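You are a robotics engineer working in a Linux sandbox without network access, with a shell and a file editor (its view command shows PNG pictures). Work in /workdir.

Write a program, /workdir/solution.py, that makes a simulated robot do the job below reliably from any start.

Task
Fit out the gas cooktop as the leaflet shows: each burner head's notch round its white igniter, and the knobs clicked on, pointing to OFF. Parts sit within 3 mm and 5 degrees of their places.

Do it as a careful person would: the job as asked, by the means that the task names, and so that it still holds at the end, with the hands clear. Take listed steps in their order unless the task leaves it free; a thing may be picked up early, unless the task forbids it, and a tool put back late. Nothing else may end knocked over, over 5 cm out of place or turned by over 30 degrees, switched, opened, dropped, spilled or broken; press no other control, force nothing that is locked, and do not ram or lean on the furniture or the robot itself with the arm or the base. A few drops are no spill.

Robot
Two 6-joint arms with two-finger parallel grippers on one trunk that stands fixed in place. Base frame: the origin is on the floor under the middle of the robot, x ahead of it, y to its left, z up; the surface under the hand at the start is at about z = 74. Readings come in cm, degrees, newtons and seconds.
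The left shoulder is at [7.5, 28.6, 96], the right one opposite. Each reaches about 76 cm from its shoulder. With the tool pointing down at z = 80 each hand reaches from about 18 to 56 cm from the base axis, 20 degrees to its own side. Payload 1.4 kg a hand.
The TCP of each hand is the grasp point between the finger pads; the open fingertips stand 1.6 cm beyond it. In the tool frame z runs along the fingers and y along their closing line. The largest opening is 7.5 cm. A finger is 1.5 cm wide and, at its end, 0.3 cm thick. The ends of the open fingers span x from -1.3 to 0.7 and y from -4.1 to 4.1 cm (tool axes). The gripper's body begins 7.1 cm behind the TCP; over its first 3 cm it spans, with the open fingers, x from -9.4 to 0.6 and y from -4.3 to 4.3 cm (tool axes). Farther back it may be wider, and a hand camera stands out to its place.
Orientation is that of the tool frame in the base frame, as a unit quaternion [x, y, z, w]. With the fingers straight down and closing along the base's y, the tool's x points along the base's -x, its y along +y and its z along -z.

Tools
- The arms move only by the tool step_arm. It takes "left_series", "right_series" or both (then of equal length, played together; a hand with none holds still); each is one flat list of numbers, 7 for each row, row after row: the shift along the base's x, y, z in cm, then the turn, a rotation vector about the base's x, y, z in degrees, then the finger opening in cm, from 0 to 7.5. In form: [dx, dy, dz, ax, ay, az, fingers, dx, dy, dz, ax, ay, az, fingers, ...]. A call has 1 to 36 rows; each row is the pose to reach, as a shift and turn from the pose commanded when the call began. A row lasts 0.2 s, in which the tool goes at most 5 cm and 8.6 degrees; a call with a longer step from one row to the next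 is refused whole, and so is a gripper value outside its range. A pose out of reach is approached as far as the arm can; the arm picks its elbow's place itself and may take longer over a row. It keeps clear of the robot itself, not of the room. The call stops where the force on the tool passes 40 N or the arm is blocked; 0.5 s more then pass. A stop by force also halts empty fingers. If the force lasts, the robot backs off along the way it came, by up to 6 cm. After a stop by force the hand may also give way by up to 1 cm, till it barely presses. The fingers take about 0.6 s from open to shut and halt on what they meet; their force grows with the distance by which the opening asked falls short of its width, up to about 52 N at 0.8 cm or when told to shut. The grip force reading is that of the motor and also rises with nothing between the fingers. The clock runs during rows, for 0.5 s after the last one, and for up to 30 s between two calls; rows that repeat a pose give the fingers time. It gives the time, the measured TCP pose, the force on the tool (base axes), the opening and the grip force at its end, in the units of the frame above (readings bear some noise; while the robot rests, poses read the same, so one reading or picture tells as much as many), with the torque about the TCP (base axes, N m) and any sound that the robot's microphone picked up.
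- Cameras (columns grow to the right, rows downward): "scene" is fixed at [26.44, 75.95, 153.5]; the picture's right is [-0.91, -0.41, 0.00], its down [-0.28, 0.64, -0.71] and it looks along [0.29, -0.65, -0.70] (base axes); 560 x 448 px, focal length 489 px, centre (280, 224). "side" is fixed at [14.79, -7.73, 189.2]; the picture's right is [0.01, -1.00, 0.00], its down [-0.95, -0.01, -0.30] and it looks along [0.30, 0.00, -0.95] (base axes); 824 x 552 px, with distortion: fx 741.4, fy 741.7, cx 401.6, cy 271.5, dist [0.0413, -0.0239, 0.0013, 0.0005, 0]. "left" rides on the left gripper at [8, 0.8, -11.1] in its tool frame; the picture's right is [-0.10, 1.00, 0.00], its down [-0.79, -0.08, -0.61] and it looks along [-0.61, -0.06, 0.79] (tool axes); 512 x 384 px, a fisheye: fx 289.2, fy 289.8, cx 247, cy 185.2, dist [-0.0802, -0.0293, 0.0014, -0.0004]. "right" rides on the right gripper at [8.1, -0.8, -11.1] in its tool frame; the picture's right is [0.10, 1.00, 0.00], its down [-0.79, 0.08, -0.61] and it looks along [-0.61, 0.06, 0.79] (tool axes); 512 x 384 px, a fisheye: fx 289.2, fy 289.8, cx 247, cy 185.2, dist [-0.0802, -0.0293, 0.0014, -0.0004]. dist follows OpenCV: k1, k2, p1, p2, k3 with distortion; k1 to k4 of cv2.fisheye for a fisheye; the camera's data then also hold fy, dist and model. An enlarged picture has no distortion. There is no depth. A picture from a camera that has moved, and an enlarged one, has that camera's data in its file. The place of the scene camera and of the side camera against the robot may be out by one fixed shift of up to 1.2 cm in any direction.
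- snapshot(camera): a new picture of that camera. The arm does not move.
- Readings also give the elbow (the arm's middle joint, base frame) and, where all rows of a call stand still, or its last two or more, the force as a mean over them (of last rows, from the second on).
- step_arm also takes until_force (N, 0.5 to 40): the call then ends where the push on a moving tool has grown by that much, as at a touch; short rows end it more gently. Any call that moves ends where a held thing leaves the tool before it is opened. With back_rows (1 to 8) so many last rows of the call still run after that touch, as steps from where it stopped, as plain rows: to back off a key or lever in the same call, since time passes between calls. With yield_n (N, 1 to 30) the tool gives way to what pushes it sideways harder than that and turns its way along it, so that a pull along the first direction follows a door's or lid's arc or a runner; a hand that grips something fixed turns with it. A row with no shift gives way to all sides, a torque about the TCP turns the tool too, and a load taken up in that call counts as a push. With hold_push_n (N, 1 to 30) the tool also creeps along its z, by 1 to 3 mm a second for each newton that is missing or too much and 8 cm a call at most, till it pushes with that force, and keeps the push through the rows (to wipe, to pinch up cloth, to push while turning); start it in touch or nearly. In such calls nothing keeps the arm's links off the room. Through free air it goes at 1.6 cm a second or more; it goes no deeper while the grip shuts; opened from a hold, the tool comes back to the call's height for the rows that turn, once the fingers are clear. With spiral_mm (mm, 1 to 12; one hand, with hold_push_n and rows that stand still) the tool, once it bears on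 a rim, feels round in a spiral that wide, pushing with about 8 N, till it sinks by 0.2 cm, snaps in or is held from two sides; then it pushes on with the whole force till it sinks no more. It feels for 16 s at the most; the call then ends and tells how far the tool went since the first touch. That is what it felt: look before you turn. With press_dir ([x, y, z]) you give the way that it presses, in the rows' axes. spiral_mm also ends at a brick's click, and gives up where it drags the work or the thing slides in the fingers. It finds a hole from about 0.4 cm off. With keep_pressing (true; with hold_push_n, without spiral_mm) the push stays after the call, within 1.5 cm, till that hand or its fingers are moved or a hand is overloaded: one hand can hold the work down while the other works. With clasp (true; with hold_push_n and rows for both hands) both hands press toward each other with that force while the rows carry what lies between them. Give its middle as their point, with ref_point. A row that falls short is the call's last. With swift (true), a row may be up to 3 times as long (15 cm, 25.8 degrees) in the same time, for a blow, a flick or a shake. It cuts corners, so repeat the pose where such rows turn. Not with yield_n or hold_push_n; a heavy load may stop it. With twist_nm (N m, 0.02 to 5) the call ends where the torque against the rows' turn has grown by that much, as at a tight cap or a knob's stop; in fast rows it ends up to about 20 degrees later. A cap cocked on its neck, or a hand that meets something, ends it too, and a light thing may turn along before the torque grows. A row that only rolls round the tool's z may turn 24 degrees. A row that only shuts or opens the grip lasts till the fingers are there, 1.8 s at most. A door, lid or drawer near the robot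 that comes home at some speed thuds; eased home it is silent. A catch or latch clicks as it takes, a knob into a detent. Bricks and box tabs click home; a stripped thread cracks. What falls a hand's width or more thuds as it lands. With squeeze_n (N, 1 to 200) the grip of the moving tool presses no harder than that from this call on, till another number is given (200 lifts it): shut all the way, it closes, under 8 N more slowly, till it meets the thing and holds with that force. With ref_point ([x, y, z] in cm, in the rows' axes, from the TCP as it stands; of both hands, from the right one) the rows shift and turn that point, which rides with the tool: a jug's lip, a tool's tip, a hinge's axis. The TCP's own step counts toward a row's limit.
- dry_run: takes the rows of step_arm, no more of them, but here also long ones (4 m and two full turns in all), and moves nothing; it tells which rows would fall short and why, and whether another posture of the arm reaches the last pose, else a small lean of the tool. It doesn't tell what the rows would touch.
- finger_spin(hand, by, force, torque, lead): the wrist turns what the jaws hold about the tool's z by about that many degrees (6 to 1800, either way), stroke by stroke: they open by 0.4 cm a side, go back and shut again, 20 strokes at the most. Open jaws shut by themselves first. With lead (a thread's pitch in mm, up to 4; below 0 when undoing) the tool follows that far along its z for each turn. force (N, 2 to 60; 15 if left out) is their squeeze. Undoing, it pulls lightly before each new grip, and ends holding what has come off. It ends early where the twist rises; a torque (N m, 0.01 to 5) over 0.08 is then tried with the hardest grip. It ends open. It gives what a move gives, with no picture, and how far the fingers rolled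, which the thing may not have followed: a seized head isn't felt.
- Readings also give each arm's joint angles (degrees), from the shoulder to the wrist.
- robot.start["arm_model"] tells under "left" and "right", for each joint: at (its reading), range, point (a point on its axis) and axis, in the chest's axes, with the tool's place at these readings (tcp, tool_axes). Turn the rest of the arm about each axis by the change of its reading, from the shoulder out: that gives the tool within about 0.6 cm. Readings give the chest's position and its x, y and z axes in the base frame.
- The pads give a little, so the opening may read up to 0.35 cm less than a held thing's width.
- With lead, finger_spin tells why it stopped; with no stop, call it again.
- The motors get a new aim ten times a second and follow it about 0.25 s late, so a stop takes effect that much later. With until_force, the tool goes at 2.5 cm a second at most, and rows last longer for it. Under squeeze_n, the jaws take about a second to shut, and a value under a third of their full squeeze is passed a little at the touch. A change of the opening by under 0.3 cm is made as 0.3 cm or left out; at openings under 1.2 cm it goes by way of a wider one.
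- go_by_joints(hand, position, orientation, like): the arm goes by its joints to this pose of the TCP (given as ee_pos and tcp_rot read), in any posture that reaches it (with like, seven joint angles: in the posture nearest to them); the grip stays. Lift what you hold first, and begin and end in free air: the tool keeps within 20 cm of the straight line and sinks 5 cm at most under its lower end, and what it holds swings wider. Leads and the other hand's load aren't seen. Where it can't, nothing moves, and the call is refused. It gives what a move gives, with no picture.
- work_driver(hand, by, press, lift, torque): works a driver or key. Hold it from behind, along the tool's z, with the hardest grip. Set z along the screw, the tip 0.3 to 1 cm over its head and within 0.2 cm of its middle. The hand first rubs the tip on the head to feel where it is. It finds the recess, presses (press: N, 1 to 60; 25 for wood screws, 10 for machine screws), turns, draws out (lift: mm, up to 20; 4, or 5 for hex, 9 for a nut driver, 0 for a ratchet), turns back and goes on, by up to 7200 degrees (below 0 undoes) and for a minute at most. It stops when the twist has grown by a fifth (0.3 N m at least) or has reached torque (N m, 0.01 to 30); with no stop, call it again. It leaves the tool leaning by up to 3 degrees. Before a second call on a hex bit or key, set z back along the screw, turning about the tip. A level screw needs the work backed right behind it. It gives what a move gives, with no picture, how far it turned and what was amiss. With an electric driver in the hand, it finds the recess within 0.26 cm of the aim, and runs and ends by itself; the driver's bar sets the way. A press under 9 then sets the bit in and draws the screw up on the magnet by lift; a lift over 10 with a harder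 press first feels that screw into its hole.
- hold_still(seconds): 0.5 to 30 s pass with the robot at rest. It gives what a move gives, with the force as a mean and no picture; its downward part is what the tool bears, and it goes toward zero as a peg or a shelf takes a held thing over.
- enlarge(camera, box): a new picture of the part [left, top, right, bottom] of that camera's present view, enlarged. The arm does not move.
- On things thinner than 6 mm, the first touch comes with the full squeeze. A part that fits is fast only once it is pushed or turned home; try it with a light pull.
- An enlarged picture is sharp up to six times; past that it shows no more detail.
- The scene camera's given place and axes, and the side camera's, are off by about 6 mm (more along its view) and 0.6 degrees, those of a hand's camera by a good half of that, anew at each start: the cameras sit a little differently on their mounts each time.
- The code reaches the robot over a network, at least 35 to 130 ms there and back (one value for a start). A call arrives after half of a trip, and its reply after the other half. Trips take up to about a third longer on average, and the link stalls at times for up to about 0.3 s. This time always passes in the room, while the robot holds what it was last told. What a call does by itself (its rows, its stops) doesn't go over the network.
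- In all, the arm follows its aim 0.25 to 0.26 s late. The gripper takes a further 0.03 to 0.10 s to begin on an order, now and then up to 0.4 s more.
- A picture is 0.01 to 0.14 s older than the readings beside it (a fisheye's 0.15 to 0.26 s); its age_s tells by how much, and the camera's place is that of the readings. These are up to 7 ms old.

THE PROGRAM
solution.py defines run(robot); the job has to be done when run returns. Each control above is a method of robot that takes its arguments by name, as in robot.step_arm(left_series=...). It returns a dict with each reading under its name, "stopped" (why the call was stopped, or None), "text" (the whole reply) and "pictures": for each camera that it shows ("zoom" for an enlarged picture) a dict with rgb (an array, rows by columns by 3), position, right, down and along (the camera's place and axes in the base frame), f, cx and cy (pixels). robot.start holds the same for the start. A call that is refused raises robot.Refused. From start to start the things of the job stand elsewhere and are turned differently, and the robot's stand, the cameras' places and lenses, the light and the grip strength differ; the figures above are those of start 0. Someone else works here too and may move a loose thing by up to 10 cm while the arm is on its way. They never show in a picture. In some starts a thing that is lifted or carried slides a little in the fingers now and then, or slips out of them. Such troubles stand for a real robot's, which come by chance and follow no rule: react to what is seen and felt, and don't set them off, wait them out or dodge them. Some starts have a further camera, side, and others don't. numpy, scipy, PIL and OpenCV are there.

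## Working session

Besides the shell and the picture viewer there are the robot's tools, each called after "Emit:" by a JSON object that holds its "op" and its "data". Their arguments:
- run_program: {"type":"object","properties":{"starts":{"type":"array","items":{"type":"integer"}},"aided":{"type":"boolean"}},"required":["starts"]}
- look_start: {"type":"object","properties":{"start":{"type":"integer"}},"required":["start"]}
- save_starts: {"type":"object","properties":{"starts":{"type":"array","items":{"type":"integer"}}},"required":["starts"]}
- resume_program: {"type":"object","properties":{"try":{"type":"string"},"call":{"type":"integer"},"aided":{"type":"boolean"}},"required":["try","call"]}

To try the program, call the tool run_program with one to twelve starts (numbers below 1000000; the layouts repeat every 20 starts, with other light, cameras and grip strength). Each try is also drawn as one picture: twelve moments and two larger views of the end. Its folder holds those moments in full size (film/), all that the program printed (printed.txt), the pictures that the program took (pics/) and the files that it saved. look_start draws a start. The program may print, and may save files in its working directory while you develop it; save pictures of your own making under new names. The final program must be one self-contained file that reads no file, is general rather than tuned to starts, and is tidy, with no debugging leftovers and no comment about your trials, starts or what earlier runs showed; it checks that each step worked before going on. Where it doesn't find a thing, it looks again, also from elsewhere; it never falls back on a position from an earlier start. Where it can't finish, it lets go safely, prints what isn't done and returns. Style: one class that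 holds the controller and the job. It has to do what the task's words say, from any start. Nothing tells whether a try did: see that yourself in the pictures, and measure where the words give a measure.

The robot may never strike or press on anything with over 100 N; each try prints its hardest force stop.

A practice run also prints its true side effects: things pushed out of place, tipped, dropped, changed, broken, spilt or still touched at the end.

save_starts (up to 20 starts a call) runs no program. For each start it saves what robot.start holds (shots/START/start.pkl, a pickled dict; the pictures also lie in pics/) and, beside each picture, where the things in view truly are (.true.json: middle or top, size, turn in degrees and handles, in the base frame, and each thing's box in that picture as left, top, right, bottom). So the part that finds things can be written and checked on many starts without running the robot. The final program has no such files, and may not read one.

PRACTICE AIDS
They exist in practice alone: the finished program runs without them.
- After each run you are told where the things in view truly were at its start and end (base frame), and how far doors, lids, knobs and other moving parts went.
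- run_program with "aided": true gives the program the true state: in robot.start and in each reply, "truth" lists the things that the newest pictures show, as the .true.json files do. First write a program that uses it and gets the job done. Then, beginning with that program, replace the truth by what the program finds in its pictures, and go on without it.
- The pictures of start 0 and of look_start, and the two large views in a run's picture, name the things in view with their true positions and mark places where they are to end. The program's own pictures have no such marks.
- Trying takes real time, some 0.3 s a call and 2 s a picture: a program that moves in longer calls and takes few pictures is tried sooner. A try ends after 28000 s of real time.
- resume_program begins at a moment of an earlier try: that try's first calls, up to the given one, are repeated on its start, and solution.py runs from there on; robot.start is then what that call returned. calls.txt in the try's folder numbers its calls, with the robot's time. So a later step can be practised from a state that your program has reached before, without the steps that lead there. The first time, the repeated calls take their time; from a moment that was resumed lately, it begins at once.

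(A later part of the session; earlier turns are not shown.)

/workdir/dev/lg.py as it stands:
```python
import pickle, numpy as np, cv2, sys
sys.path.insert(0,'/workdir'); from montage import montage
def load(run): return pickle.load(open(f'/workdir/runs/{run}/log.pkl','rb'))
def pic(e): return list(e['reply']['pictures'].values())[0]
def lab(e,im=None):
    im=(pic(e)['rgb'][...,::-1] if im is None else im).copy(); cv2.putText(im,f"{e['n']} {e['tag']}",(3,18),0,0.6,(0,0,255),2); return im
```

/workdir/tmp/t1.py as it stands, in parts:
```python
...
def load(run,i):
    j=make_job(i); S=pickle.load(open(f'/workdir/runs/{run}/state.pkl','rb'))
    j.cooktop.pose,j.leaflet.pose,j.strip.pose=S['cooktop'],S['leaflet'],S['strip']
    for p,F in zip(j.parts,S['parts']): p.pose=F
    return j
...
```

```bash
cd /workdir && cat dev/tail.py && cat dev/ev.sh dev/nt.sh && ls runs | tail -12 && ls runs/023_start403 | head -20
```

```text
# ================= DEV HARNESS =================
import pickle as _pk, time as _tm, traceback as _tb, functools as _ft
np.set_printoptions(precision=2,suppress=True,linewidth=200)
_D=SimpleNamespace(depth=0,n=0,job=None,truth=[],fits=[],t0=_tm.time(),f=None)
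def _say(*a):
    if _D.f is None: _D.f=open('notes.txt','a')
    print(f'[{_D.n}]'+' '*_D.depth,*a,file=_D.f,flush=True)
def _P(F):
    if F is None: return 'None'
    if F[2,2]<-0.2: return f"T({F[0,3]:.2f},{F[1,3]:.2f},{F[2,3]:.2f} h{np.degrees(np.arctan2(-F[0,1],F[1,1])):.1f} t{180-lean_of(F):.1f})"
    return f"({F[0,3]:.2f},{F[1,3]:.2f},{F[2,3]:.2f} y{yaw_of(F):.1f} l{lean_of(F):.1f})"
def _A(a):
    if isinstance(a,np.ndarray) and a.shape==(4,4): return _P(a)
    if a is ROUGH: return 'ROUGH'
    if a is FINE: return 'FINE'
    if isinstance(a,SimpleNamespace):
        if hasattr(a,'cost'): return f'move {a.cost:.1f}'+(f' {a.hand} {_P(a.part.pose@a.grasp)} -> {_P(a.goal@a.grasp)} final={a.final}' if np.isfinite(a.cost) else '')
        if hasattr(a,'kind'): return a.kind.name
        if hasattr(a,'name'): return a.name
        return 'ns'
    if isinstance(a,(float,np.floating)): return f'{a:.2f}'
    if isinstance(a,list): return f'[{len(a)}]'
    return str(a)
class _Rob:
    def __init__(s,r): s._r=r; s.start=r.start; s.Refused=r.Refused
    def __getattr__(s,name):
        fn=getattr(s._r,name)
        def call(**kw):
            r=fn(**kw); _D.n+=1
            if r.get('truth'): _D.truth=r['truth']
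            if name=='enlarge' and _D.n<4: _say('enlarge keys',list(r))
            if name not in('enlarge','snapshot'):
                h='left' if 'left_series' in kw or kw.get('hand')=='left' else 'right'
                rows=np.reshape(kw.get(h+'_series',[0]*7),(-1,7))
                extra=[l for l in r['text'].split('\n') if l.strip() and not l.startswith(('left_','right_','chest','clock','truth')) and 'joints allow' not in l]
                p0=np.array(_D.job.reading[h+'_ee_pos']); 
                if h+'_ee_pos' in r: _say(f" ~{h[0]} n{len(rows)} d{rows[-1,:3]} r{norm(rows[-1,3:6]):.1f} got{np.array(r[h+'_ee_pos'])-p0} F{np.array(r[h+'_contact_force'])} w{r[h+'_gripper_width']}/{r[h+'_finger_force']}",{k:v for k,v in kw.items() if 'series' not in k} or '',r['stopped'] or '',' | '.join(extra)[:300])
            return r
        return call
def _wrap(name,enter=True):
    fn=getattr(CooktopJob,name)
    def w(self,*a,**k):
        if enter: _say(name,*map(_A,a)); _D.depth+=1
        try: r=fn(self,*a,**k)
        except Exception as e:
            if not getattr(e,'told',0): _say('!! TROUBLE in',name,e,'' if type(e) is RuntimeError else _tb.format_exc()); e.told=1
            raise
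        finally:
            if enter: _D.depth-=1
        if name=='correct_arm':
            e=self.arm_error[a[0]]; _say(' err',e[:3,3],turn_of(e[:3,:3]))
        elif name=='sight_held':
            G=inverse(self.held.grasp); _say(' held',_P(self.held_pose()),'in tool',G[:3,3],G[:3,2],_T(self.held))
        elif name=='examine_fallen': _say('examine_fallen',a[0],_A(a[1]),_P(a[2][0]),len(a[2]),'->',[(_P(q.pose),float(round(q.likeness,2))) for q in r],r and _T(a[1],r[0].pose))
        elif name=='inspect': _say('inspect ->',_P(a[1].pose),_T(a[1]))
        elif name=='seek': r and _say('FOUND',a[0],_A(a[2]),_P(a[2].pose),_T(a[2]))
        elif name=='examine': _say('examine',a[0],_A(a[1]),_P(a[2]),'->',r and (_P(r.pose),round(r.score,2),_T(a[1],r.pose)))
        elif name in('insert','set_down'): _say(' =>',[(p.kind.name,_P(p.pose),bool(p.seat),_T(p)) for p in self.parts if p is _D.last])
        elif name=='unconfirmed':
            if r: _say('unconfirmed',[(p.kind.name,_P(p.pose),p.lost) for p in r])
        elif r is not None and name not in('photograph',): _say(' ->' if enter else name,_A(r))
        if name=='approach': _D.last=a[1]
        return r
    setattr(CooktopJob,name,w)
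def _T(part,F=None):
    F=part.pose if F is None else F
    if part is _D.job.held: F=_D.job.held_pose()
    if F is None: return ''
    c=apply(F,part.kind.shape.middle); T=[t for t in _D.truth if t['name']==part.kind.name]
    if not T: return ''
    t=min(T,key=lambda t:norm(c-t['centre']))
    return f"truth{np.array(t['centre'])-c} y{wrap(t['yaw']+90):.0f} l{t['tilt']}"
for _n in 'calibrate_camera register locate_leaflet survey search check_table check_seats approach pick set_down insert line_up lower sink release press_home recover fill travel give_up_held'.split():
    if hasattr(CooktopJob,_n): _wrap(_n)
for _n in 'correct_arm sight_held examine examine_fallen inspect seek next_move unconfirmed carry'.split(): _wrap(_n,False)
_NAMES={id(k.shape):k.name for k in ROUND_KINDS+[GRATE,STRIP,LEAFLET,COOKTOP,COOKTOP_OUTLINE]}
_photo=CooktopJob.photograph
def _ph(self,*a,**k):
    v=_photo(self,*a,**k); v.n=_D.n; return v
CooktopJob.photograph=_ph
def _rec(views,shape,guess,doubt,tries,f):
    nm=_NAMES.get(id(shape),'fingers')
    scr=lambda v:[(_NAMES.get(id(s)) or s,F) for s,F in v.screens]
    _D.fits.append(dict(n=_D.n,name=nm,views=[dict(n=v.n,frame=v.frame,f=v.f,centre=v.centre,screens=scr(v)) for v in views],guess=guess,doubt=np.array(doubt),tries=tries,fit=f,truth=_D.truth,shape=shape if nm=='fingers' else None))
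    return nm
_find=find
def find(view,shape,guess,doubt,tries=40):
    t=_tm.time(); f=_find(view,shape,guess,doubt,tries); nm=_rec([view],shape,guess,doubt,tries,f)
    d=inverse(guess)@f.pose
    _say(f' find {nm} s{f.score:.2f} c{f.count:.0f} d{d[:3,3]} r{turn_of(d[:3,:3]).round(1)} {_tm.time()-t:.1f}s')
    return f
_by=best_yaw
def best_yaw(view,shape,frame):
    F,e=_by(view,shape,frame); _say(f' yaw {yaw_of(inverse(frame)@F):.0f} ev{e:.1f}'); return F,e
def _drops(job):
    rnd=np.random.default_rng(_D.start); done=set(); trav=job.travel
    def travel(hand,goal):
        part=job.held
        if part is None or id(part) in done: return trav(hand,goal)
        done.add(id(part))
        if rnd.random()>(0.25 if part.kind is GRATE or part.kind.reversible else 0.65): return trav(hand,goal)
        T=job.tool(hand); frames,_=job.route(hand,goal,job.arm_error[hand])
        if rnd.random()<0.3 or part.kind is GRATE:
            k=rnd.integers(1,len(frames)); job.go(hand,frames[0]); job.play(hand,[job.as_read(F,job.arm_error[hand]) for F in frames[1:k+1]]); how='route'
        else:
            best=None
            for _ in range(400):
                p=np.array([np.clip(T[0,3]+rnd.uniform(-12,4),30,56),np.clip(T[1,3]+rnd.uniform(-6,6),-42,42),84.5])
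                F=tool_pose(p,rnd.uniform(-180,180),rnd.uniform(-75,75)); lean=lean_of(F@inverse(part.grasp))
                if joint_room(hand,F)>8 and clearance(F,7.5,job.obstacles([part]))>1.5 and not job.over_cooktop(F):
                    c=abs(lean-115)+rnd.uniform(0,25)
                    if best is None or c<best[0]: best=c,F,lean
            if best is None: return trav(hand,goal)
            trav(hand,best[1]); how=f'tumble {best[2]:.0f}'
        _say('DROP',part.kind.name,how,_P(job.held_pose()))
        job.set_opening(hand,7.5); job.play(hand,[job.read_pose(hand)]*3); job.nudge(hand,UP*2); job.set_opening(hand,0.0)
        raise RuntimeError('forced drop')
    job.travel=travel
def run(robot):
    import os; _say(os.getcwd())
    _D.start=int(os.getcwd().split('start')[-1].split('_')[0]); rob=_Rob(robot)
    if 200<=_D.start<500:
        rob.start=dict(robot.start); rob.start['pictures']={k:v for k,v in robot.start['pictures'].items() if k!='side'}
    job=_D.job=CooktopJob(rob)
    if 300<=_D.start<400: job.room_cameras=[]
    if 400<=_D.start<600: _drops(job)
    try: DEV(job) if 'DEV' in globals() else job.run()
    except Exception: _say(_tb.format_exc()); print(_tb.format_exc()[-300:])
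    finally:
        _pk.dump(_D.fits,open('fits.pkl','wb'))
        _pk.dump(dict(cooktop=job.cooktop.pose,leaflet=job.leaflet.pose,strip=job.strip.pose,parts=[p.pose for p in job.parts]),open('state.pkl','wb'))
        _say('END',f'{_tm.time()-_D.t0:.0f}s real, cpu {_tm.process_time():.0f}s')
#!/bin/bash
# ev.sh run from to [width]: main events
/workdir/dev/nt.sh $1 $2 $3 400 | grep 'DROP\|FOUND\|inspect\|TROUBLE\|next_move\| => ' | sed "s/np.float64//g; s/\.\([0-9]\)[0-9]\([, ]\)/.\1\2/g; s/TROUBLE in //; s/the //g; s/next_move move/mv/; s/final=//; s/'//g" | cut -c1-${4:-150}
#!/bin/bash
# nt.sh run from to : compact notes
awk -v a=$2 -v b=$3 '{n=substr($1,2)+0; if(n>=a&&n<=b)print}' /workdir/runs/$1/notes.txt | sed 's/ *\(left\|right\) joints allow.*//; s/large /L/g; s/small /s/g; s/burner //g; s/flame //g; s/control //g; s/  */ /g; s/\[ /[/g' | grep -v ' yaw 0 ev[0-9][0-9]' | cut -c1-${4:-170}
022_start402
022_start403
022_start409
022_start414
022_start417
022_start418
023_start402
023_start403
023_start427
023_start428
023_start430
023_start521
calls.txt
film
film.png
fits.pkl
notes.txt
pics
printed.txt
solution.py
state.pkl
```

```bash
cd /workdir && dev/nt.sh 023_start403 325 352 220 | head -60
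```

```text
[325] ~l n7 d[0.24 0.48 -2.56] r1.4 got[0.25 0.6 -2.62] F[-1.1 1.5 0.5] w6.19/0.2 
[326] find scap s0.83 c418 d[0.13 0.02 -0.02] r[-0. -0.1 -0. ] 0.6s
[326] err [0.46 2.79 -2.45] [5.63 3.22 -1.45]
[327] ~l n2 d[0.11 -0.1 -1.66] r0.3 got[0.11 -0.15 -1.67] F[0.1 -0.9 0.3] w6.19/0.0 {'until_force': 15} 
[328] find scap s0.82 c465 d[0.01 -0.04 0. ] r[-0.1 -0.1 -0. ] 0.6s
[328] err [0.45 2.83 -2.45] [5.76 3.32 -1.45]
[329] ~l n2 d[0. 0. 0.] r0.0 got[0.03 0.08 -0.04] F[-1.6 2. 0.5] w4.37/57.7 
[330] find scap s0.81 c474 d[-0.05 -0.03 0.08] r[0. 0.2 0. ] 0.4s
[330] held (48.70,-16.24,74.04 y0.1 l0.4) in tool [0.76 -0.04 1.9 ] [-0.71 0. -0.7 ] truth[0.09 -0.46 -0.04] y-149 l0
[330] insert scap (57.61,3.49,80.37 y9.6 l0.0)
[330] travel left T(36.69,-10.68,84.50 h43.8 t20.0)
[331] ~l n3 d[0. 0. 4.65] r0.0 got[-0.05 0.12 4.09] F[-1.7 -0.3 -1.7] w4.37/57.7 
[332] ~l n2 d[0.05 -0.12 0.56] r0.5 got[0. -0.18 0.5 ] F[-1. -0.2 -0.5] w4.37/58.1 
[333] ~l n26 d[-11.47 4.67 3.17] r101.8 got[-11.14 4.61 3.63] F[-0.6 2.4 -0.5] w4.37/57.8 
[333] DROP scap tumble 65 (36.10,-11.70,83.40 y83.8 l63.8)
[334] ~l n5 d[0. 0. 0.] r0.0 got[0. -0.01 0.03] F[1.4 -0.9 0. ] w7.46/0.1 
[335] ~l n7 d[0. 0. 0.] r0.0 got[-0.01 0. 0. ] F[-0.1 -0.1 0.4] w7.46/0.1 
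[336] ~l n5 d[0. 0. 2.] r0.0 got[0. 0.02 2.14] F[-1.2 1.1 0.4] w7.46/0.1 
[337] ~l n5 d[0. 0. 0.] r0.0 got[-0.12 0.07 -0.24] F[-0.2 -0.7 -0.2] w0.0/43.1 
[337] !! TROUBLE in insert forced drop 
[337] recover
[337] give_up_held
[338] ~l n6 d[0. 0. 3.88] r0.0 got[2.24 -2.29 4.64] F[-2.3 2.4 -0.7] w0.0/43.0 
[338] check_table
[339] unconfirmed [('scap', '(35.96,-11.61,85.33 y83.8 l64.0)', True)]
[339] travel left T(-4.00,60.00,94.00 h108.0 t0.0)
[340] ~l n5 d[0. 0. 0.62] r0.0 got[1.13 -1. -2.12] F[-5.6 6.2 -3.7] w0.0/0.0 stopped in row 5 (left hand): the force on the tool passed its limit at 40 N (the readings are from after the stop); the commanded pose is now 
[340] !! TROUBLE in travel the left arm was stopped: stopped in row 5 (left hand): the force on the tool passed its limit at 40 N (the readings are from after the stop); the commanded pose is now the measured one 
[340] recover
[341] ~l n5 d[0. 0. 1.38] r0.0 got[-0.02 0.21 -1.71] F[-2.4 2.6 -0.9] w0.0/0.1 stopped in row 3 (left hand): the force on the tool passed its limit at 40 N (the readings are from after the stop); the commanded pose is no
[341] check_table
[342] unconfirmed [('scap', '(35.96,-11.61,85.33 y83.8 l64.0)', True)]
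[342] travel left T(-4.00,60.00,94.00 h108.0 t0.0)
[343] ~l n6 d[0. 0. 4.44] r0.0 got[-0.19 0.2 -1.72] F[-3.5 2.4 -3.2] w0.0/0.0 stopped in row 2 (left hand): the force on the tool passed its limit at 40 N (the readings are from after the stop); the commanded pose is now
[343] !! TROUBLE in travel the left arm was stopped: stopped in row 2 (left hand): the force on the tool passed its limit at 40 N (the readings are from after the stop); the commanded pose is now the measured one 
[343] recover
[344] ~l n6 d[0. 0. 4.81] r0.0 got[-0.09 0.1 -1.09] F[-0.5 1.5 -1.2] w0.0/0.1 stopped in row 3 (left hand): the force on the tool passed its limit at 40 N (the readings are from after the stop); the commanded pose is now
[344] check_table
[345] unconfirmed [('scap', '(35.96,-11.61,85.33 y83.8 l64.0)', True)]
[345] travel left T(-4.00,60.00,94.00 h108.0 t0.0)
[346] ~l n7 d[0. 0. 7.25] r0.0 got[0.08 -0.01 -0.07] F[-3.9 3.2 -1. ] w0.0/0.0 stopped in row 3 (left hand): the force on the tool passed its limit at 40 N (the readings are from after the stop); the commanded pose is no
[346] !! TROUBLE in travel the left arm was stopped: stopped in row 3 (left hand): the force on the tool passed its limit at 40 N (the readings are from after the stop); the commanded pose is now the measured one 
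[346] recover
[347] ~l n6 d[0. 0. 5.97] r0.0 got[-0.15 0.17 -0.93] F[0.5 0.5 -0.7] w0.0/0.1 stopped in row 2 (left hand): the force on the tool passed its limit at 40 N (the readings are from after the stop); the commanded pose is now
[347] check_table
[348] unconfirmed [('scap', '(35.96,-11.61,85.33 y83.8 l64.0)', True)]
[348] travel left T(-4.00,60.00,94.00 h108.0 t0.0)
[349] ~l n7 d[0. 0. 8.25] r0.0 got[-0.39 0.31 -1.74] F[-0.6 1.3 -2.3] w0.0/0.0 stopped in row 2 (left hand): the force on the tool passed its limit at 40 N (the readings are from after the stop); the commanded pose is no
[349] !! TROUBLE in travel the left arm was stopped: stopped in row 2 (left hand): the force on the tool passed its limit at 40 N (the readings are from after the stop); the commanded pose is now the measured one 
[349] recover
[350] ~l n7 d[0. 0. 8.63] r0.0 got[0. -0.06 0.74] F[-1.1 1.1 -0.6] w0.0/0.1 stopped in row 3 (left hand): the force on the tool passed its limit at 40 N (the readings are from after the stop); the commanded pose is now t
[350] check_table
[351] unconfirmed [('scap', '(35.96,-11.61,85.33 y83.8 l64.0)', True)]
[351] travel left T(-4.00,60.00,94.00 h108.0 t0.0)
[352] ~l n8 d[0. 0. 9.25] r0.0 got[0.12 -0.03 -0.97] F[-4.5 3.6 -1.8] w0.0/0.1 stopped in row 3 (left hand): the force on the tool passed its limit at 40 N (the readings are from after the stop); the commanded pose is no
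[352] !! TROUBLE in travel the left arm was stopped: stopped in row 3 (left hand): the force on the tool passed its limit at 40 N (the readings are from after the stop); the commanded pose is now the measured one 
[352] recover
```

```bash
cd /workdir && sed -n 333,345p runs/023_start403/calls.txt | cut -c1-300; ls runs/023_start403/pics | sed -n 1,3p; ls runs/023_start403/pics | grep -n '^33[6-9]\|^34[0-3]'; grep -a '^\[33[6-9]\]\|^\[340\]' runs/023_start403/notes.txt | cut -c1-600
```

```text
333 518.2 s step_arm
334 519.9 s step_arm
335 521.9 s step_arm
336 523.5 s step_arm
337 525.4 s step_arm
338 527.2 s step_arm
339 527.2 s enlarge
340 529.3 s step_arm
341 530.2 s step_arm
342 530.3 s enlarge
343 531.8 s step_arm
344 533.1 s step_arm
345 533.2 s enlarge
000_left.json
000_left.png
000_right.json
249:337_zoom.json
250:337_zoom.png
251:339_zoom.json
252:339_zoom.png
253:341_zoom.json
254:341_zoom.png
255:343_zoom.json
256:343_zoom.png
[336]    ~l n5 d[0. 0. 2.] r0.0 got[0.   0.02 2.14] F[-1.2  1.1  0.4] w7.46/0.1   
[337]    ~l n5 d[0. 0. 0.] r0.0 got[-0.12  0.07 -0.24] F[-0.2 -0.7 -0.2] w0.0/43.1   
[337]   !! TROUBLE in insert forced drop 
[337]  recover
[337]   give_up_held
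[338]    ~l n6 d[0.   0.   3.88] r0.0 got[ 2.24 -2.29  4.64] F[-2.3  2.4 -0.7] w0.0/43.0   
[338]  check_table
[339]   unconfirmed [('small burner cap', '(35.96,-11.61,85.33 y83.8 l64.0)', True)]
[339]   travel left T(-4.00,60.00,94.00 h108.0 t0.0)
[340]     ~l n5 d[0.   0.   0.62] r0.0 got[ 1.13 -1.   -2.12] F[-5.6  6.2 -3.7] w0.0/0.0  stopped in row 5 (left hand): the force on the tool passed its limit at 40 N (the readings are from after the stop); the commanded pose is now the measured one stops so far: 1, the hardest at 40 N | stopped in row 5 (left hand): the force on the tool passed its limit at 40 N (the readings are from after the stop); the commanded pose is now the measured one
[340]    !! TROUBLE in travel the left arm was stopped: stopped in row 5 (left hand): the force on the tool passed its limit at 40 N (the readings are from after the stop); the commanded pose is now the measured one 
[340]  recover
```

```bash
cd /workdir && cat dev/env.py | head -40; python3 - <<'E'
import pickle,numpy as np
s=pickle.load(open('shots/1000/start.pkl','rb')) 
print(s.keys())
import json
print(json.dumps(s['arm_model']['left'],default=lambda o:np.asarray(o).tolist())[:1500])
E
```

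```text
import sys,glob,time,pickle,os
sys.path.insert(0,'/workdir/dev'); sys.path.insert(0,'/workdir')
for _f in sorted(glob.glob('/workdir/src/*.py')): exec(compile(open(_f).read(),_f,'exec'))
from lg import *
np.set_printoptions(precision=2,suppress=True,linewidth=170)
def draw(view,shape,frame,im=None,col=(0,0,255),z=1):
    if im is None: im=cv2.resize(np.ascontiguousarray(view.rgb[...,::-1]),None,fx=z,fy=z,interpolation=cv2.INTER_CUBIC)
    p,t=visible_edges(view,shape,frame,4)
    for u in project(view,apply(frame,p)):
        x,y=np.round((u+0.5)*z-0.5).astype(int); im[y:y+1+(z>1),x:x+1+(z>1)]=col
    return im
def text(im,s,y=16,col=(0,255,255)):
    cv2.putText(im,s,(3,y),0,0.55,(0,0,0),3); cv2.putText(im,s,(3,y),0,0.55,col,1); return im
dict_keys(['stopped', 'text', 'clock', 'left_ee_pos', 'left_tcp_rot', 'left_contact_force', 'left_wrist_torque', 'left_gripper_width', 'left_finger_force', 'left_joint angles', 'left_elbow', 'right_ee_pos', 'right_tcp_rot', 'right_contact_force', 'right_wrist_torque', 'right_gripper_width', 'right_finger_force', 'right_joint angles', 'right_elbow', 'chest position', 'chest axes', 'pictures', 'arm_model'])
{"at": [-31.69, 4.27, 0.0, 95.43, 79.95, 90.48, -31.38], "range": [[-148.0, 173.0], [-88.0, 118.0], [0.0, 0.0], [2.0, 175.0], [-88.0, 88.0], [2.0, 178.0], [-118.0, 118.0]], "point": [[6.0, 30.0, -4.09], [7.7, 31.05, 0.0], [7.7, 31.05, 0.0], [9.38, 32.08, 26.33], [30.79, 45.3, 28.11], [34.18, 47.4, 20.74], [30.83, 45.36, 17.18]], "axis": [[0.0, 0.0, -1.0], [-0.5253, 0.8509, 0.0], [0.0, 0.0, 0.0], [-0.5253, 0.8509, 0.0], [-0.5253, 0.8509, 0.0], [0.8509, 0.5253, 0.0061], [-0.0008, -0.0103, 0.9999]], "slides": [false, false, false, false, false, false, false], "tcp": [26.44, 45.47, 4.08], "tool_axes": [[-1.0, -0.0054, -0.0009], [-0.0054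, 0.9999, 0.0103], [0.0008, 0.0103, -0.9999]]}
```

```bash
cd /workdir && cp solution.py tmp/solution_dev_023.py && cat > solution.py <<'E'
import numpy as np
def show(t,r):
    print(t,r['left_ee_pos'],r['left_tcp_rot'],r['left_joint angles'],r['left_contact_force'],(r.get('stopped') or '')[:60])
def run(robot):
    r=robot.start; show('start',r)
    rows=lambda d,n:[x for k in range(1,n+3) for x in [*(np.array(d)*min(k,n)/n),0,0,0,0]]
    print(robot.dry_run(left_series=rows([0,0,3.88],2))['text'][:500])
    r=robot.step_arm(left_series=rows([0,0,3.88],2)); show('rise',r); print([l for l in r['text'].split('\n') if not l.startswith(('left_','right_','chest','truth'))])
    r=robot.step_arm(left_series=rows([0,0,0.6],1)); show('rise',r)
    r=robot.step_arm(left_series=rows([-3,3,0.6],2)); show('in',r)
    r=robot.step_arm(left_series=rows([-3,3,0.6],2)); show('in',r)
    r=robot.step_arm(left_series=rows([0,0,4],2)); show('rise',r)
E
```

```text
(no output)
```

Emit:
{"op": "resume_program", "data": {"try": "023_start403", "call": 337, "aided": true}}

```text
start 403: the program ran to its end; ended at 532 s after 6 calls; force stops 0; side effects: none; picture: runs/024_start403/film.png
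truly, at the start (base frame, cm): large burner head middle [36.6, 14.0, 75.2], turned 34.0 degrees; large flame ring middle [37.7, -27.0, 74.7], turned 99.0 degrees; large burner cap middle [60.4, -14.5, 74.7], turned -36.0 degrees; burner grate middle [65.0, 56.7, 76.9], turned 61.0 degrees; small burner head middle [27.4, 47.8, 75.2], turned 35.0 degrees; small flame ring middle [37.0, -4.6, 74.7], turned -30.0 degrees; small burner cap middle [48.8, -16.8, 74.7], turned 121.0 degrees; burner grate middle [59.9, -31.6, 76.9], turned 86.0 degrees; control knob middle [41.7, 49.6, 75.2], turned 71.0 degrees; control knob middle [28.6, 21.1, 75.2], turned 54.0 degrees
truly, at the end (base frame, cm): large burner head middle [57.5, 23.0, 78.9], turned -90.0 degrees; large flame ring middle [57.5, 23.0, 80.3], turned 129.0 degrees; large burner cap middle [57.6, 23.0, 81.1], turned -52.0 degrees; burner grate middle [65.0, 56.7, 76.9], turned 61.0 degrees; small burner head middle [57.5, 3.0, 78.9], turned -90.0 degrees; small flame ring middle [57.6, 3.0, 80.3], turned -40.0 degrees; small burner cap middle [31.8, -17.0, 74.7], turned -155.0 degrees; burner grate middle [59.9, -31.6, 76.9], turned 86.0 degrees; control knob middle [41.7, 49.6, 75.2], turned 71.0 degrees; control knob middle [28.6, 21.1, 75.2], turned 54.0 degrees
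start [36.34, -13.88, 88.51] [-0.367, 0.911, -0.118, -0.144] [44.6, 60.4, 0.0, 41.6, 71.9, 69.5, 89.6] [2.2, -2.2, 0.1] 
every row is in reach
rise [38.6, -16.22, 93.02] [-0.351, 0.91, -0.188, -0.113] [44.7, 63.5, 0.0, 26.5, 74.9, 69.4, 89.5] [-1.0, 1.3, -0.8] 
['clock: 526.8', "left joints allow a turn about the tool's z of: [0.0, -20.0]"]
rise [39.82, -17.4, 93.18] [-0.342, 0.908, -0.219, -0.098] [44.6, 65.5, 0.0, 23.4, 72.0, 69.4, 89.5] [-13.2, 12.1, -7.0] 
in [33.13, -10.78, 93.33] [-0.369, 0.911, -0.108, -0.149] [44.7, 45.9, 0.0, 57.1, 72.1, 69.4, 89.7] [1.5, -2.2, 1.2] 
in [30.36, -8.01, 94.24] [-0.369, 0.911, -0.116, -0.144] [44.6, 33.9, 0.0, 75.3, 64.9, 69.4, 89.9] [0.5, -0.2, 0.0] 
rise [30.41, -7.99, 98.17] [-0.369, 0.911, -0.118, -0.144] [44.5, 33.5, 0.0, 66.9, 73.4, 69.4, 89.8] [0.8, -1.4, 0.6]
```

```bash
cd /workdir && cp tmp/solution_dev_023.py solution.py && dev/ev.sh 023_start402 0 3000 170 | head -90
```

```text
[37] FOUND scene wooden strip (44.1,34.8,74.0 y0.2 l0.0) 
[38] FOUND scene Lhead (33.6,23.0,74.0 y159.5 l0.0) truth[1.4 -0.3 -0.05] y159 l0
[40] FOUND scene shead (30.5,41.4,74.0 y170.3 l0.0) truth[1.4 -0.3 -0.05] y170 l0
[41] FOUND scene Lring (32.7,6.0,74.0 y0.0 l0.0) truth[1.3 -0.2 0.05] y45 l0
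[42] FOUND scene sring (62.0,-28.2,74.0 y0.0 l0.0) truth[1.0 -0.3 0.05] y171 l0
[43] FOUND scene Lcap (29.4,-34.8,74.0 y-0.0 l0.0) truth[1.1 -0.1 -0. ] y99 l0
[44] FOUND scene scap (29.1,-15.4,74.0 y-0.0 l0.0) truth[1.2 -0.2 0. ] y-48 l0
[45] FOUND scene grate (76.8,-31.4,74.0 y83.8 l0.0) truth[1.0 -0.3 0.06] y84 l0
[46] FOUND scene grate (63.6,35.1,74.0 y6.3 l0.0) truth[1.3 -0.4 0.06] y-174 l0
[47] FOUND scene knob (33.3,30.9,74.0 y2.9 l0.0) truth[1.4 -0.2 -0.02] y2 l0
[48] FOUND scene knob (67.6,19.1,74.0 y-64.5 l0.0) truth[1.2 -0.3 -0.02] y-65 l0
[49] mv 8.7 left T(33.6,23.2,76.4 h-80.5 t15.0) -> T(31.8,17.8,76.4 h50.0 t15.0) False
[63] DROP Lhead tumble 77 (29.2,20.6,83.4 y-49.1 l76.5)
[67] !! set_down forced drop 
[72] FOUND scene Lhead (29.1,17.0,74.0 y-39.7 l0.0) truth[1.3 -0.3 -0.05] y-40 l0
[72] mv 1.2 left T(29.1,17.4,76.4 h-89.7 t30.0) -> T(55.9,13.6,80.0 h-49.8 t30.0) True
[98] => [(Lhead, (56.2,13.3,77.7 y0.4 l0.1), True, truth[1.2 -0.3 -0.05] y0 l0)]
[103] mv 8.8 left T(30.7,40.7,76.3 h110.3 t40.0) -> T(55.9,-6.0,79.9 h-59.8 t40.0) True
[114] !! travel left arm was stopped: stopped in row 4 (left hand): held thing left tool; commanded pose is now measured one 
[119] FOUND scene shead (30.7,41.4,74.0 y-178.9 l0.0) truth[1.4 -0.3 -0.05] y-180 l0
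[119] mv 10.1 left T(30.5,41.5,76.3 h-28.9 t10.0) -> T(28.0,12.1,76.3 h-100.0 t10.0) False
[122] inspect -> (30.7,41.4,74.0 y-178.9 l0.0) truth[1.4 -0.3 -0.05] y-180 l0
[145] => [(shead, (28.0,12.3,74.0 y109.4 l0.0), False, truth[1.8 0.1 -0.05] y109 l0)]
[152] FOUND scene shead (28.5,12.8,74.0 y108.7 l0.0) truth[1.3 -0.3 -0.05] y109 l0
[152] mv 0.9 right T(28.8,12.3,76.3 h118.7 t35.0) -> T(55.7,-6.7,80.0 h10.2 t35.0) True
[192] => [(shead, (56.2,-6.6,77.6 y0.2 l0.0), True, truth[1.2 -0.2 -0.03] y0 l0)]
[197] mv 0.9 left T(32.8,6.4,76.0 h-100.0 t30.0) -> T(55.8,13.4,81.6 h-19.8 t30.0) True
[209] !! travel left arm was stopped: stopped in row 4 (left hand): held thing left tool; commanded pose is now measured one 
[215] FOUND scene Lring (32.4,6.1,74.0 y0.0 l0.0) truth[1.3 -0.2 0.05] y42 l0
[215] mv 1.4 left T(32.1,5.9,76.0 h40.0 t25.0) -> T(55.8,13.4,81.6 h-19.8 t25.0) True
[241] => [(Lring, (56.2,13.3,79.6 y-60.1 l0.1), True, truth[1.2 -0.3 -0.04] y-18 l0)]
[246] mv 1.4 right T(61.4,-28.2,75.9 h0.0 t35.0) -> T(55.7,-6.8,81.6 h20.2 t35.0) True
[259] !! travel right arm was stopped: stopped in row 5 (right hand): held thing left tool; commanded pose is now measured one 
[265] FOUND scene sring (60.5,-19.6,74.0 y0.0 l0.0) truth[1.0 -0.2 0.05] y168 l0
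[265] mv 3.9 right T(60.2,-20.5,75.8 h70.0 t50.0) -> T(55.4,-7.0,81.4 h20.2 t50.0) True
[269] inspect -> (60.5,-19.6,74.0 y0.0 l0.0) truth[1.0 -0.2 0.05] y168 l0
[291] => [(sring, (56.2,-6.6,79.6 y-49.1 l0.1), True, truth[1.2 -0.2 -0.04] y119 l0)]
[292] mv 8.0 right T(28.8,-35.5,75.9 h50.0 t50.0) -> T(55.5,12.7,82.2 h40.2 t50.0) True
[297] !! approach Lcap is not where it was 
[302] FOUND scene Lcap (29.4,-34.8,74.0 y-0.0 l0.0) truth[1.1 -0.1 0. ] y99 l0
[302] mv 8.7 right T(29.1,-33.9,75.9 h-70.0 t50.0) -> T(55.5,12.7,82.2 h40.2 t50.0) True
[315] DROP Lcap tumble 111 T(29.2,-41.2,84.3 h29.9 t68.7)
[319] !! insert forced drop 
[326] FOUND scene Lcap T(30.9,-36.1,75.4 h0.0 t0.2) truth[1.0 -0.2 -0.01] y-93 l180
[326] mv 50.7 right T(30.7,-35.3,75.7 h-80.0 t50.0) -> T(36.0,-34.8,77.4 h90.0 t47.5) False
[330] inspect -> T(30.9,-36.1,75.4 h0.0 t0.2) truth[1.0 -0.2 -0.01] y-93 l180
[351] => [(Lcap, (36.2,-35.3,74.0 y10.1 l0.0), False, truth[0.6 2.6 0. ] y109 l0)]
[357] FOUND scene Lcap (35.8,-32.5,74.0 y-0.0 l0.0) truth[1.0 -0.1 -0. ] y109 l0
[357] mv 7.0 right T(35.3,-33.3,75.9 h60.0 t50.0) -> T(55.5,12.7,82.2 h40.2 t50.0) True
[364] !! pick Lcap is not where it was 
[370] FOUND scene Lcap (32.5,-41.1,74.0 y-0.0 l0.0) truth[1.0 -0.1 -0. ] y113 l0
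[370] mv 7.0 right T(31.8,-41.7,75.9 h40.0 t50.0) -> T(55.5,12.7,82.2 h40.2 t50.0) True
[374] !! approach Lcap is not where it was 
[379] FOUND scene Lcap (32.5,-41.1,74.0 y-0.0 l0.0) truth[1.0 -0.1 0. ] y113 l0
[379] mv 7.2 right T(32.5,-40.1,75.9 h-90.0 t50.0) -> T(55.5,12.7,82.2 h40.2 t50.0) True
[390] !! travel right arm was stopped: stopped in row 5 (right hand): held thing left tool; commanded pose is now measured one 
[395] FOUND scene Lcap (31.8,-41.1,74.0 y-0.0 l0.0) truth[1.0 -0.1 -0. ] y118 l0
[395] mv 14.1 right T(31.5,-40.2,75.9 h-70.0 t50.0) -> T(55.5,12.7,82.2 h40.2 t50.0) True
[422] => [(Lcap, (56.2,13.4,80.4 y110.6 l0.5), True, truth[1.3 -0.3 0. ] y-132 l0)]
[428] mv 1.2 right T(29.2,-16.0,76.0 h100.0 t35.0) -> T(55.7,-6.8,82.4 h20.2 t35.0) True
[442] DROP scap tumble 108 T(29.4,-14.0,84.5 h41.6 t72.5)
[446] !! insert forced drop 
[452] FOUND scene scap T(31.4,-17.2,75.4 h-0.0 t0.4) truth[1.1 -0.2 -0.01] y68 l180
[452] mv 50.2 right T(31.3,-18.1,75.7 h85.0 t50.0) -> T(35.8,-28.9,77.0 h100.0 t42.5) False
[457] inspect -> T(31.4,-17.2,75.4 h-0.0 t0.4) truth[1.1 -0.2 -0.01] y68 l180
[465] !! travel right arm was stopped: stopped in row 3 (right hand): held thing left tool; commanded pose is now measured one 
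[472] FOUND scene scap T(30.2,-17.8,75.4 h-0.0 t0.5) truth[1.1 -0.1 -0.02] y69 l180
[472] mv 47.2 right T(30.4,-18.4,75.9 h-70.0 t40.0) -> T(35.3,-28.8,76.8 h-60.0 t52.5) False
[476] inspect -> T(30.2,-17.8,75.4 h-0.0 t0.5) truth[1.1 -0.1 -0.02] y69 l180
[484] !! pick scap is not in fingers 
[495] FOUND scene scap T(30.7,-17.6,75.4 h-0.0 t0.1) truth[1.1 -0.2 -0. ] y71 l180
[495] mv 52.9 left T(30.8,-16.8,75.7 h-95.0 t50.0) -> T(28.5,0.9,77.0 h60.0 t42.5) False
[501] inspect -> T(30.7,-17.6,75.4 h-0.0 t0.1) truth[1.1 -0.2 -0. ] y71 l180
[510] !! travel left arm was stopped: stopped in row 24 (left hand): held thing left tool; commanded pose is now measured one 
[516] FOUND scene scap T(24.9,-5.8,75.4 h-0.0 t0.6) truth[1.2 -0.1 -0.02] y-180 l180
[516] mv 47.5 right T(25.3,-6.6,75.7 h115.0 t50.0) -> T(35.8,-28.9,77.0 h100.0 t42.5) False
[541] !! set_down table does not take parts weight 
[556] !! set_down table does not take parts weight 
[570] FOUND scene scap (38.3,-28.9,76.2 y-77.3 l89.8) truth[1.1 -0.2 0.05] y101 l90
[570] mv 3.2 right T(38.6,-30.8,77.2 h-79.1 t39.8) -> T(55.4,-7.0,82.2 h20.2 t50.0) True
[596] => [(scap, (56.3,-6.5,80.3 y20.0 l0.1), True, truth[1.1 -0.2 0.01] y109 l0)]
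[597] mv 1.0 left T(60.7,34.8,80.2 h6.3 t35.0) -> T(53.2,13.3,83.8 h0.2 t35.0) True
[627] => [(grate, (56.3,13.4,77.5 y0.3 l0.1), True, truth[1.2 -0.3 0.08] y-180 l0)]
[632] mv 4.2 right T(73.3,-31.0,79.8 h-6.2 t60.0) -> T(52.7,-6.6,83.4 h0.2 t60.0) True
[660] => [(grate, (56.3,-6.6,77.6 y90.2 l0.1), True, truth[1.1 -0.3 0.02] y90 l0)]
[661] mv 1.0 left T(33.2,31.2,76.0 h-67.1 t15.0) -> T(43.8,8.0,79.7 h-69.8 t15.0) True
[676] DROP knob tumble 90 (29.3,37.3,84.5 y-5.7 l89.2)
[680] !! insert forced drop 
[693] !! travel left arm does not get there 
[701] FOUND scene knob (31.1,37.4,75.8 y-14.0 l90.1) truth[1.4 -0.3 0. ] y-78 l90
```

```bash
cd /workdir && dev/ev.sh 023_start402 701 1100 170 | head -40; dev/nt.sh 023_start402 292 297 170; dev/nt.sh 023_start402 370 374 170
```

```text
[701] FOUND scene knob (31.1,37.4,75.8 y-14.0 l90.1) truth[1.4 -0.3 0. ] y-78 l90
[701] mv 13.6 left T(31.5,35.6,76.7 h-78.0 t40.2) -> T(35.2,17.3,75.8 h40.0 t50.0) False
[729] => [(knob, (36.4,17.9,74.0 y99.4 l0.7), False, truth[1.1 -0.5 -0.02] y98 l0)]
[730] mv 0.9 left T(36.1,17.8,76.0 h29.4 t20.7) -> T(43.7,8.0,79.7 h-69.8 t20.0) True
[763] => [(knob, (43.9,7.8,77.7 y-1.3 l0.4), True, truth[1.3 -0.3 -0.05] y-2 l0)]
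[764] mv 31.8 left T(67.2,19.2,77.3 h-14.5 t35.0) -> T(35.5,0.0,77.3 h-0.0 t35.0) False
[770] !! approach knob is not where it was 
[774] FOUND scene knob (67.6,19.1,74.0 y-64.4 l0.0) truth[1.2 -0.3 -0.02] y-65 l0
[774] mv 39.7 left T(67.2,19.2,77.3 h-14.4 t35.0) -> T(35.5,0.0,77.3 h-0.0 t35.0) False
[778] !! approach nothing near knob can be seen 
[780] mv 47.7 left T(67.2,19.2,77.3 h-14.4 t35.0) -> T(35.5,0.0,77.3 h-0.0 t35.0) False
[783] !! approach knob is not where it was 
[787] FOUND scene knob (67.6,19.1,74.0 y-64.5 l0.0) truth[1.2 -0.3 -0.02] y-65 l0
[787] mv 55.7 left T(67.2,19.2,77.3 h-14.5 t35.0) -> T(35.5,0.0,77.3 h-0.0 t35.0) False
[792] !! approach nothing near knob can be seen 
[794] mv 63.7 left T(67.2,19.2,77.3 h-14.5 t35.0) -> T(35.5,0.0,77.3 h-0.0 t35.0) False
[798] !! approach nothing near knob can be seen 
[800] mv 71.7 left T(67.2,19.2,77.3 h-14.5 t35.0) -> T(35.5,0.0,77.3 h-0.0 t35.0) False
[804] !! approach nothing near knob can be seen 
[806] mv 79.7 left T(67.2,19.2,77.3 h-14.5 t35.0) -> T(35.5,0.0,77.3 h-0.0 t35.0) False
[811] !! approach nothing near knob can be seen 
[812] mv 87.7 left T(67.2,19.2,77.3 h-14.5 t35.0) -> T(35.5,0.0,77.3 h-0.0 t35.0) False
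[817] !! approach nothing near knob can be seen 
[818] mv 95.7 left T(67.2,19.2,77.3 h-14.5 t35.0) -> T(35.5,0.0,77.3 h-0.0 t35.0) False
[824] !! approach nothing near knob can be seen 
[825] mv 103.7 left T(67.2,19.2,77.3 h-14.5 t35.0) -> T(35.5,0.0,77.3 h-0.0 t35.0) False
[830] !! approach nothing near knob can be seen 
[832] mv 111.7 left T(67.2,19.2,77.3 h-14.5 t35.0) -> T(35.5,0.0,77.3 h-0.0 t35.0) False
[836] !! approach nothing near knob can be seen 
[838] mv 119.7 left T(67.2,19.2,77.3 h-14.5 t35.0) -> T(35.5,0.0,77.3 h-0.0 t35.0) False
[843] !! approach nothing near knob can be seen 
[851] mv 127.7 left T(67.2,19.2,77.3 h-14.5 t35.0) -> T(35.5,0.0,77.3 h-0.0 t35.0) False
[857] !! approach nothing near knob can be seen 
[858] mv 135.7 left T(67.2,19.2,77.3 h-14.5 t35.0) -> T(35.5,0.0,77.3 h-0.0 t35.0) False
[861] !! approach knob is not where it was 
[866] FOUND scene knob (67.6,19.1,74.0 y-64.4 l0.0) truth[1.2 -0.3 -0.02] y-65 l0
[866] mv 143.7 left T(67.2,19.2,77.3 h-14.4 t35.0) -> T(35.5,0.0,77.3 h-0.0 t35.0) False
[872] !! approach nothing near knob can be seen 
[873] mv 151.7 left T(67.2,19.2,77.3 h-14.4 t35.0) -> T(35.5,0.0,77.3 h-0.0 t35.0) False
[878] !! approach nothing near knob can be seen 
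[292] next_move move 8.0 right T(28.87,-35.56,75.90 h50.0 t50.0) -> T(55.50,12.70,82.27 h40.2 t50.0) final=True
[292] approach right Lcap T(-0.61,-0.73,1.90 h50.0 t50.0)
[293] ~r n2 d[0. 0. 0.] r0.0 got[0.01 0. 0. ] F[-0.2 -0.7 -0.9] w7.44/0.1 
[293] travel right T(28.87,-35.56,75.90 h50.0 t50.0)
[294] ~r n4 d[0. 0. 6.47] r0.0 got[-0.01 -0.17 6.44] F[-0.2 -0.5 -0.7] w7.44/0.0 
[295] ~r n18 d[-26.73 -29.12 -0.73] r29.7 got[-26.76 -29.31 -0.68] F[0.5 -1.4 -0.7] w7.44/0.2 
[296] find Lcap s0.00 c0 d[0. 0. 0.] r[0. 0. -0.] 0.4s
[297] find Lcap s0.07 c14 d[-1.97 4.73 6.45] r[-0.2 0.8 -0. ] 0.5s
[297] !! TROUBLE in approach the Lcap is not where it was 
[297] recover
[297] check_table
[370] find Lcap s0.84 c174 d[-0.1 0.14 -0.02] r[-0.1 -0.3 -0. ] 0.2s
[370] find Lhead s0.40 c141 d[0.2 0. 0.01] r[0.1 0.3 -0.1] 0.2s
[370] yaw 82 ev-3.4
[370] find shead s0.26 c69 d[1.53 0.15 -0.09] r[-0.1 0.6 0.1] 0.2s
[370] find Lring s0.40 c153 d[-0.05 0. 0. ] r[0.2 -0.3 0. ] 0.2s
[370] find sring s0.24 c67 d[0.8 -0.71 -0.05] r[0.1 -0.1 -0. ] 0.1s
[370] find scap s0.35 c57 d[0.85 -0.45 -0.05] r[0.1 0.1 -0. ] 0.1s
[370] find knob s0.28 c60 d[0.98 -0.96 -0.06] r[0.2 0.2 -0. ] 0.1s
[370] examine scene Lcap (32.64,-41.25,74.00 y0.0 l0.0) -> ('(32.55,-41.11,74.00 y-0.0 l0.0)', np.float64(0.84), 'truth[1.05 -0.19 -0. ] y113 l0')
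[370] FOUND scene Lcap (32.55,-41.11,74.00 y-0.0 l0.0) truth[1.05 -0.19 -0. ] y113 l0
[370] -> [0]
[370] next_move move 7.0 right T(31.82,-41.72,75.90 h40.0 t50.0) -> T(55.50,12.70,82.27 h40.2 t50.0) final=True
[370] approach right Lcap T(-0.73,-0.61,1.90 h40.0 t50.0)
[370] travel right T(31.82,-41.72,75.90 h40.0 t50.0)
[371] ~r n25 d[34.57 15.29 -14.52] r140.0 got[34.48 15.12 -14.43] F[0.7 -0.3 -0.2] w7.41/0.1 
[372] ~r n3 d[1.27 2.96 0. ] r12.0 got[1.43 3.03 -0.05] F[-0.4 0.7 1.2] w7.41/0.2 
[373] find Lcap s0.34 c115 d[-3.87 1.6 1.43] r[-5.1 7.5 -0. ] 1.0s
[374] find Lcap s0.48 c123 d[-2.59 0.29 1.27] r[-14.2 6.2 0. ] 0.7s
[374] !! TROUBLE in approach the Lcap is not where it was 
[374] recover
[374] check_table
```

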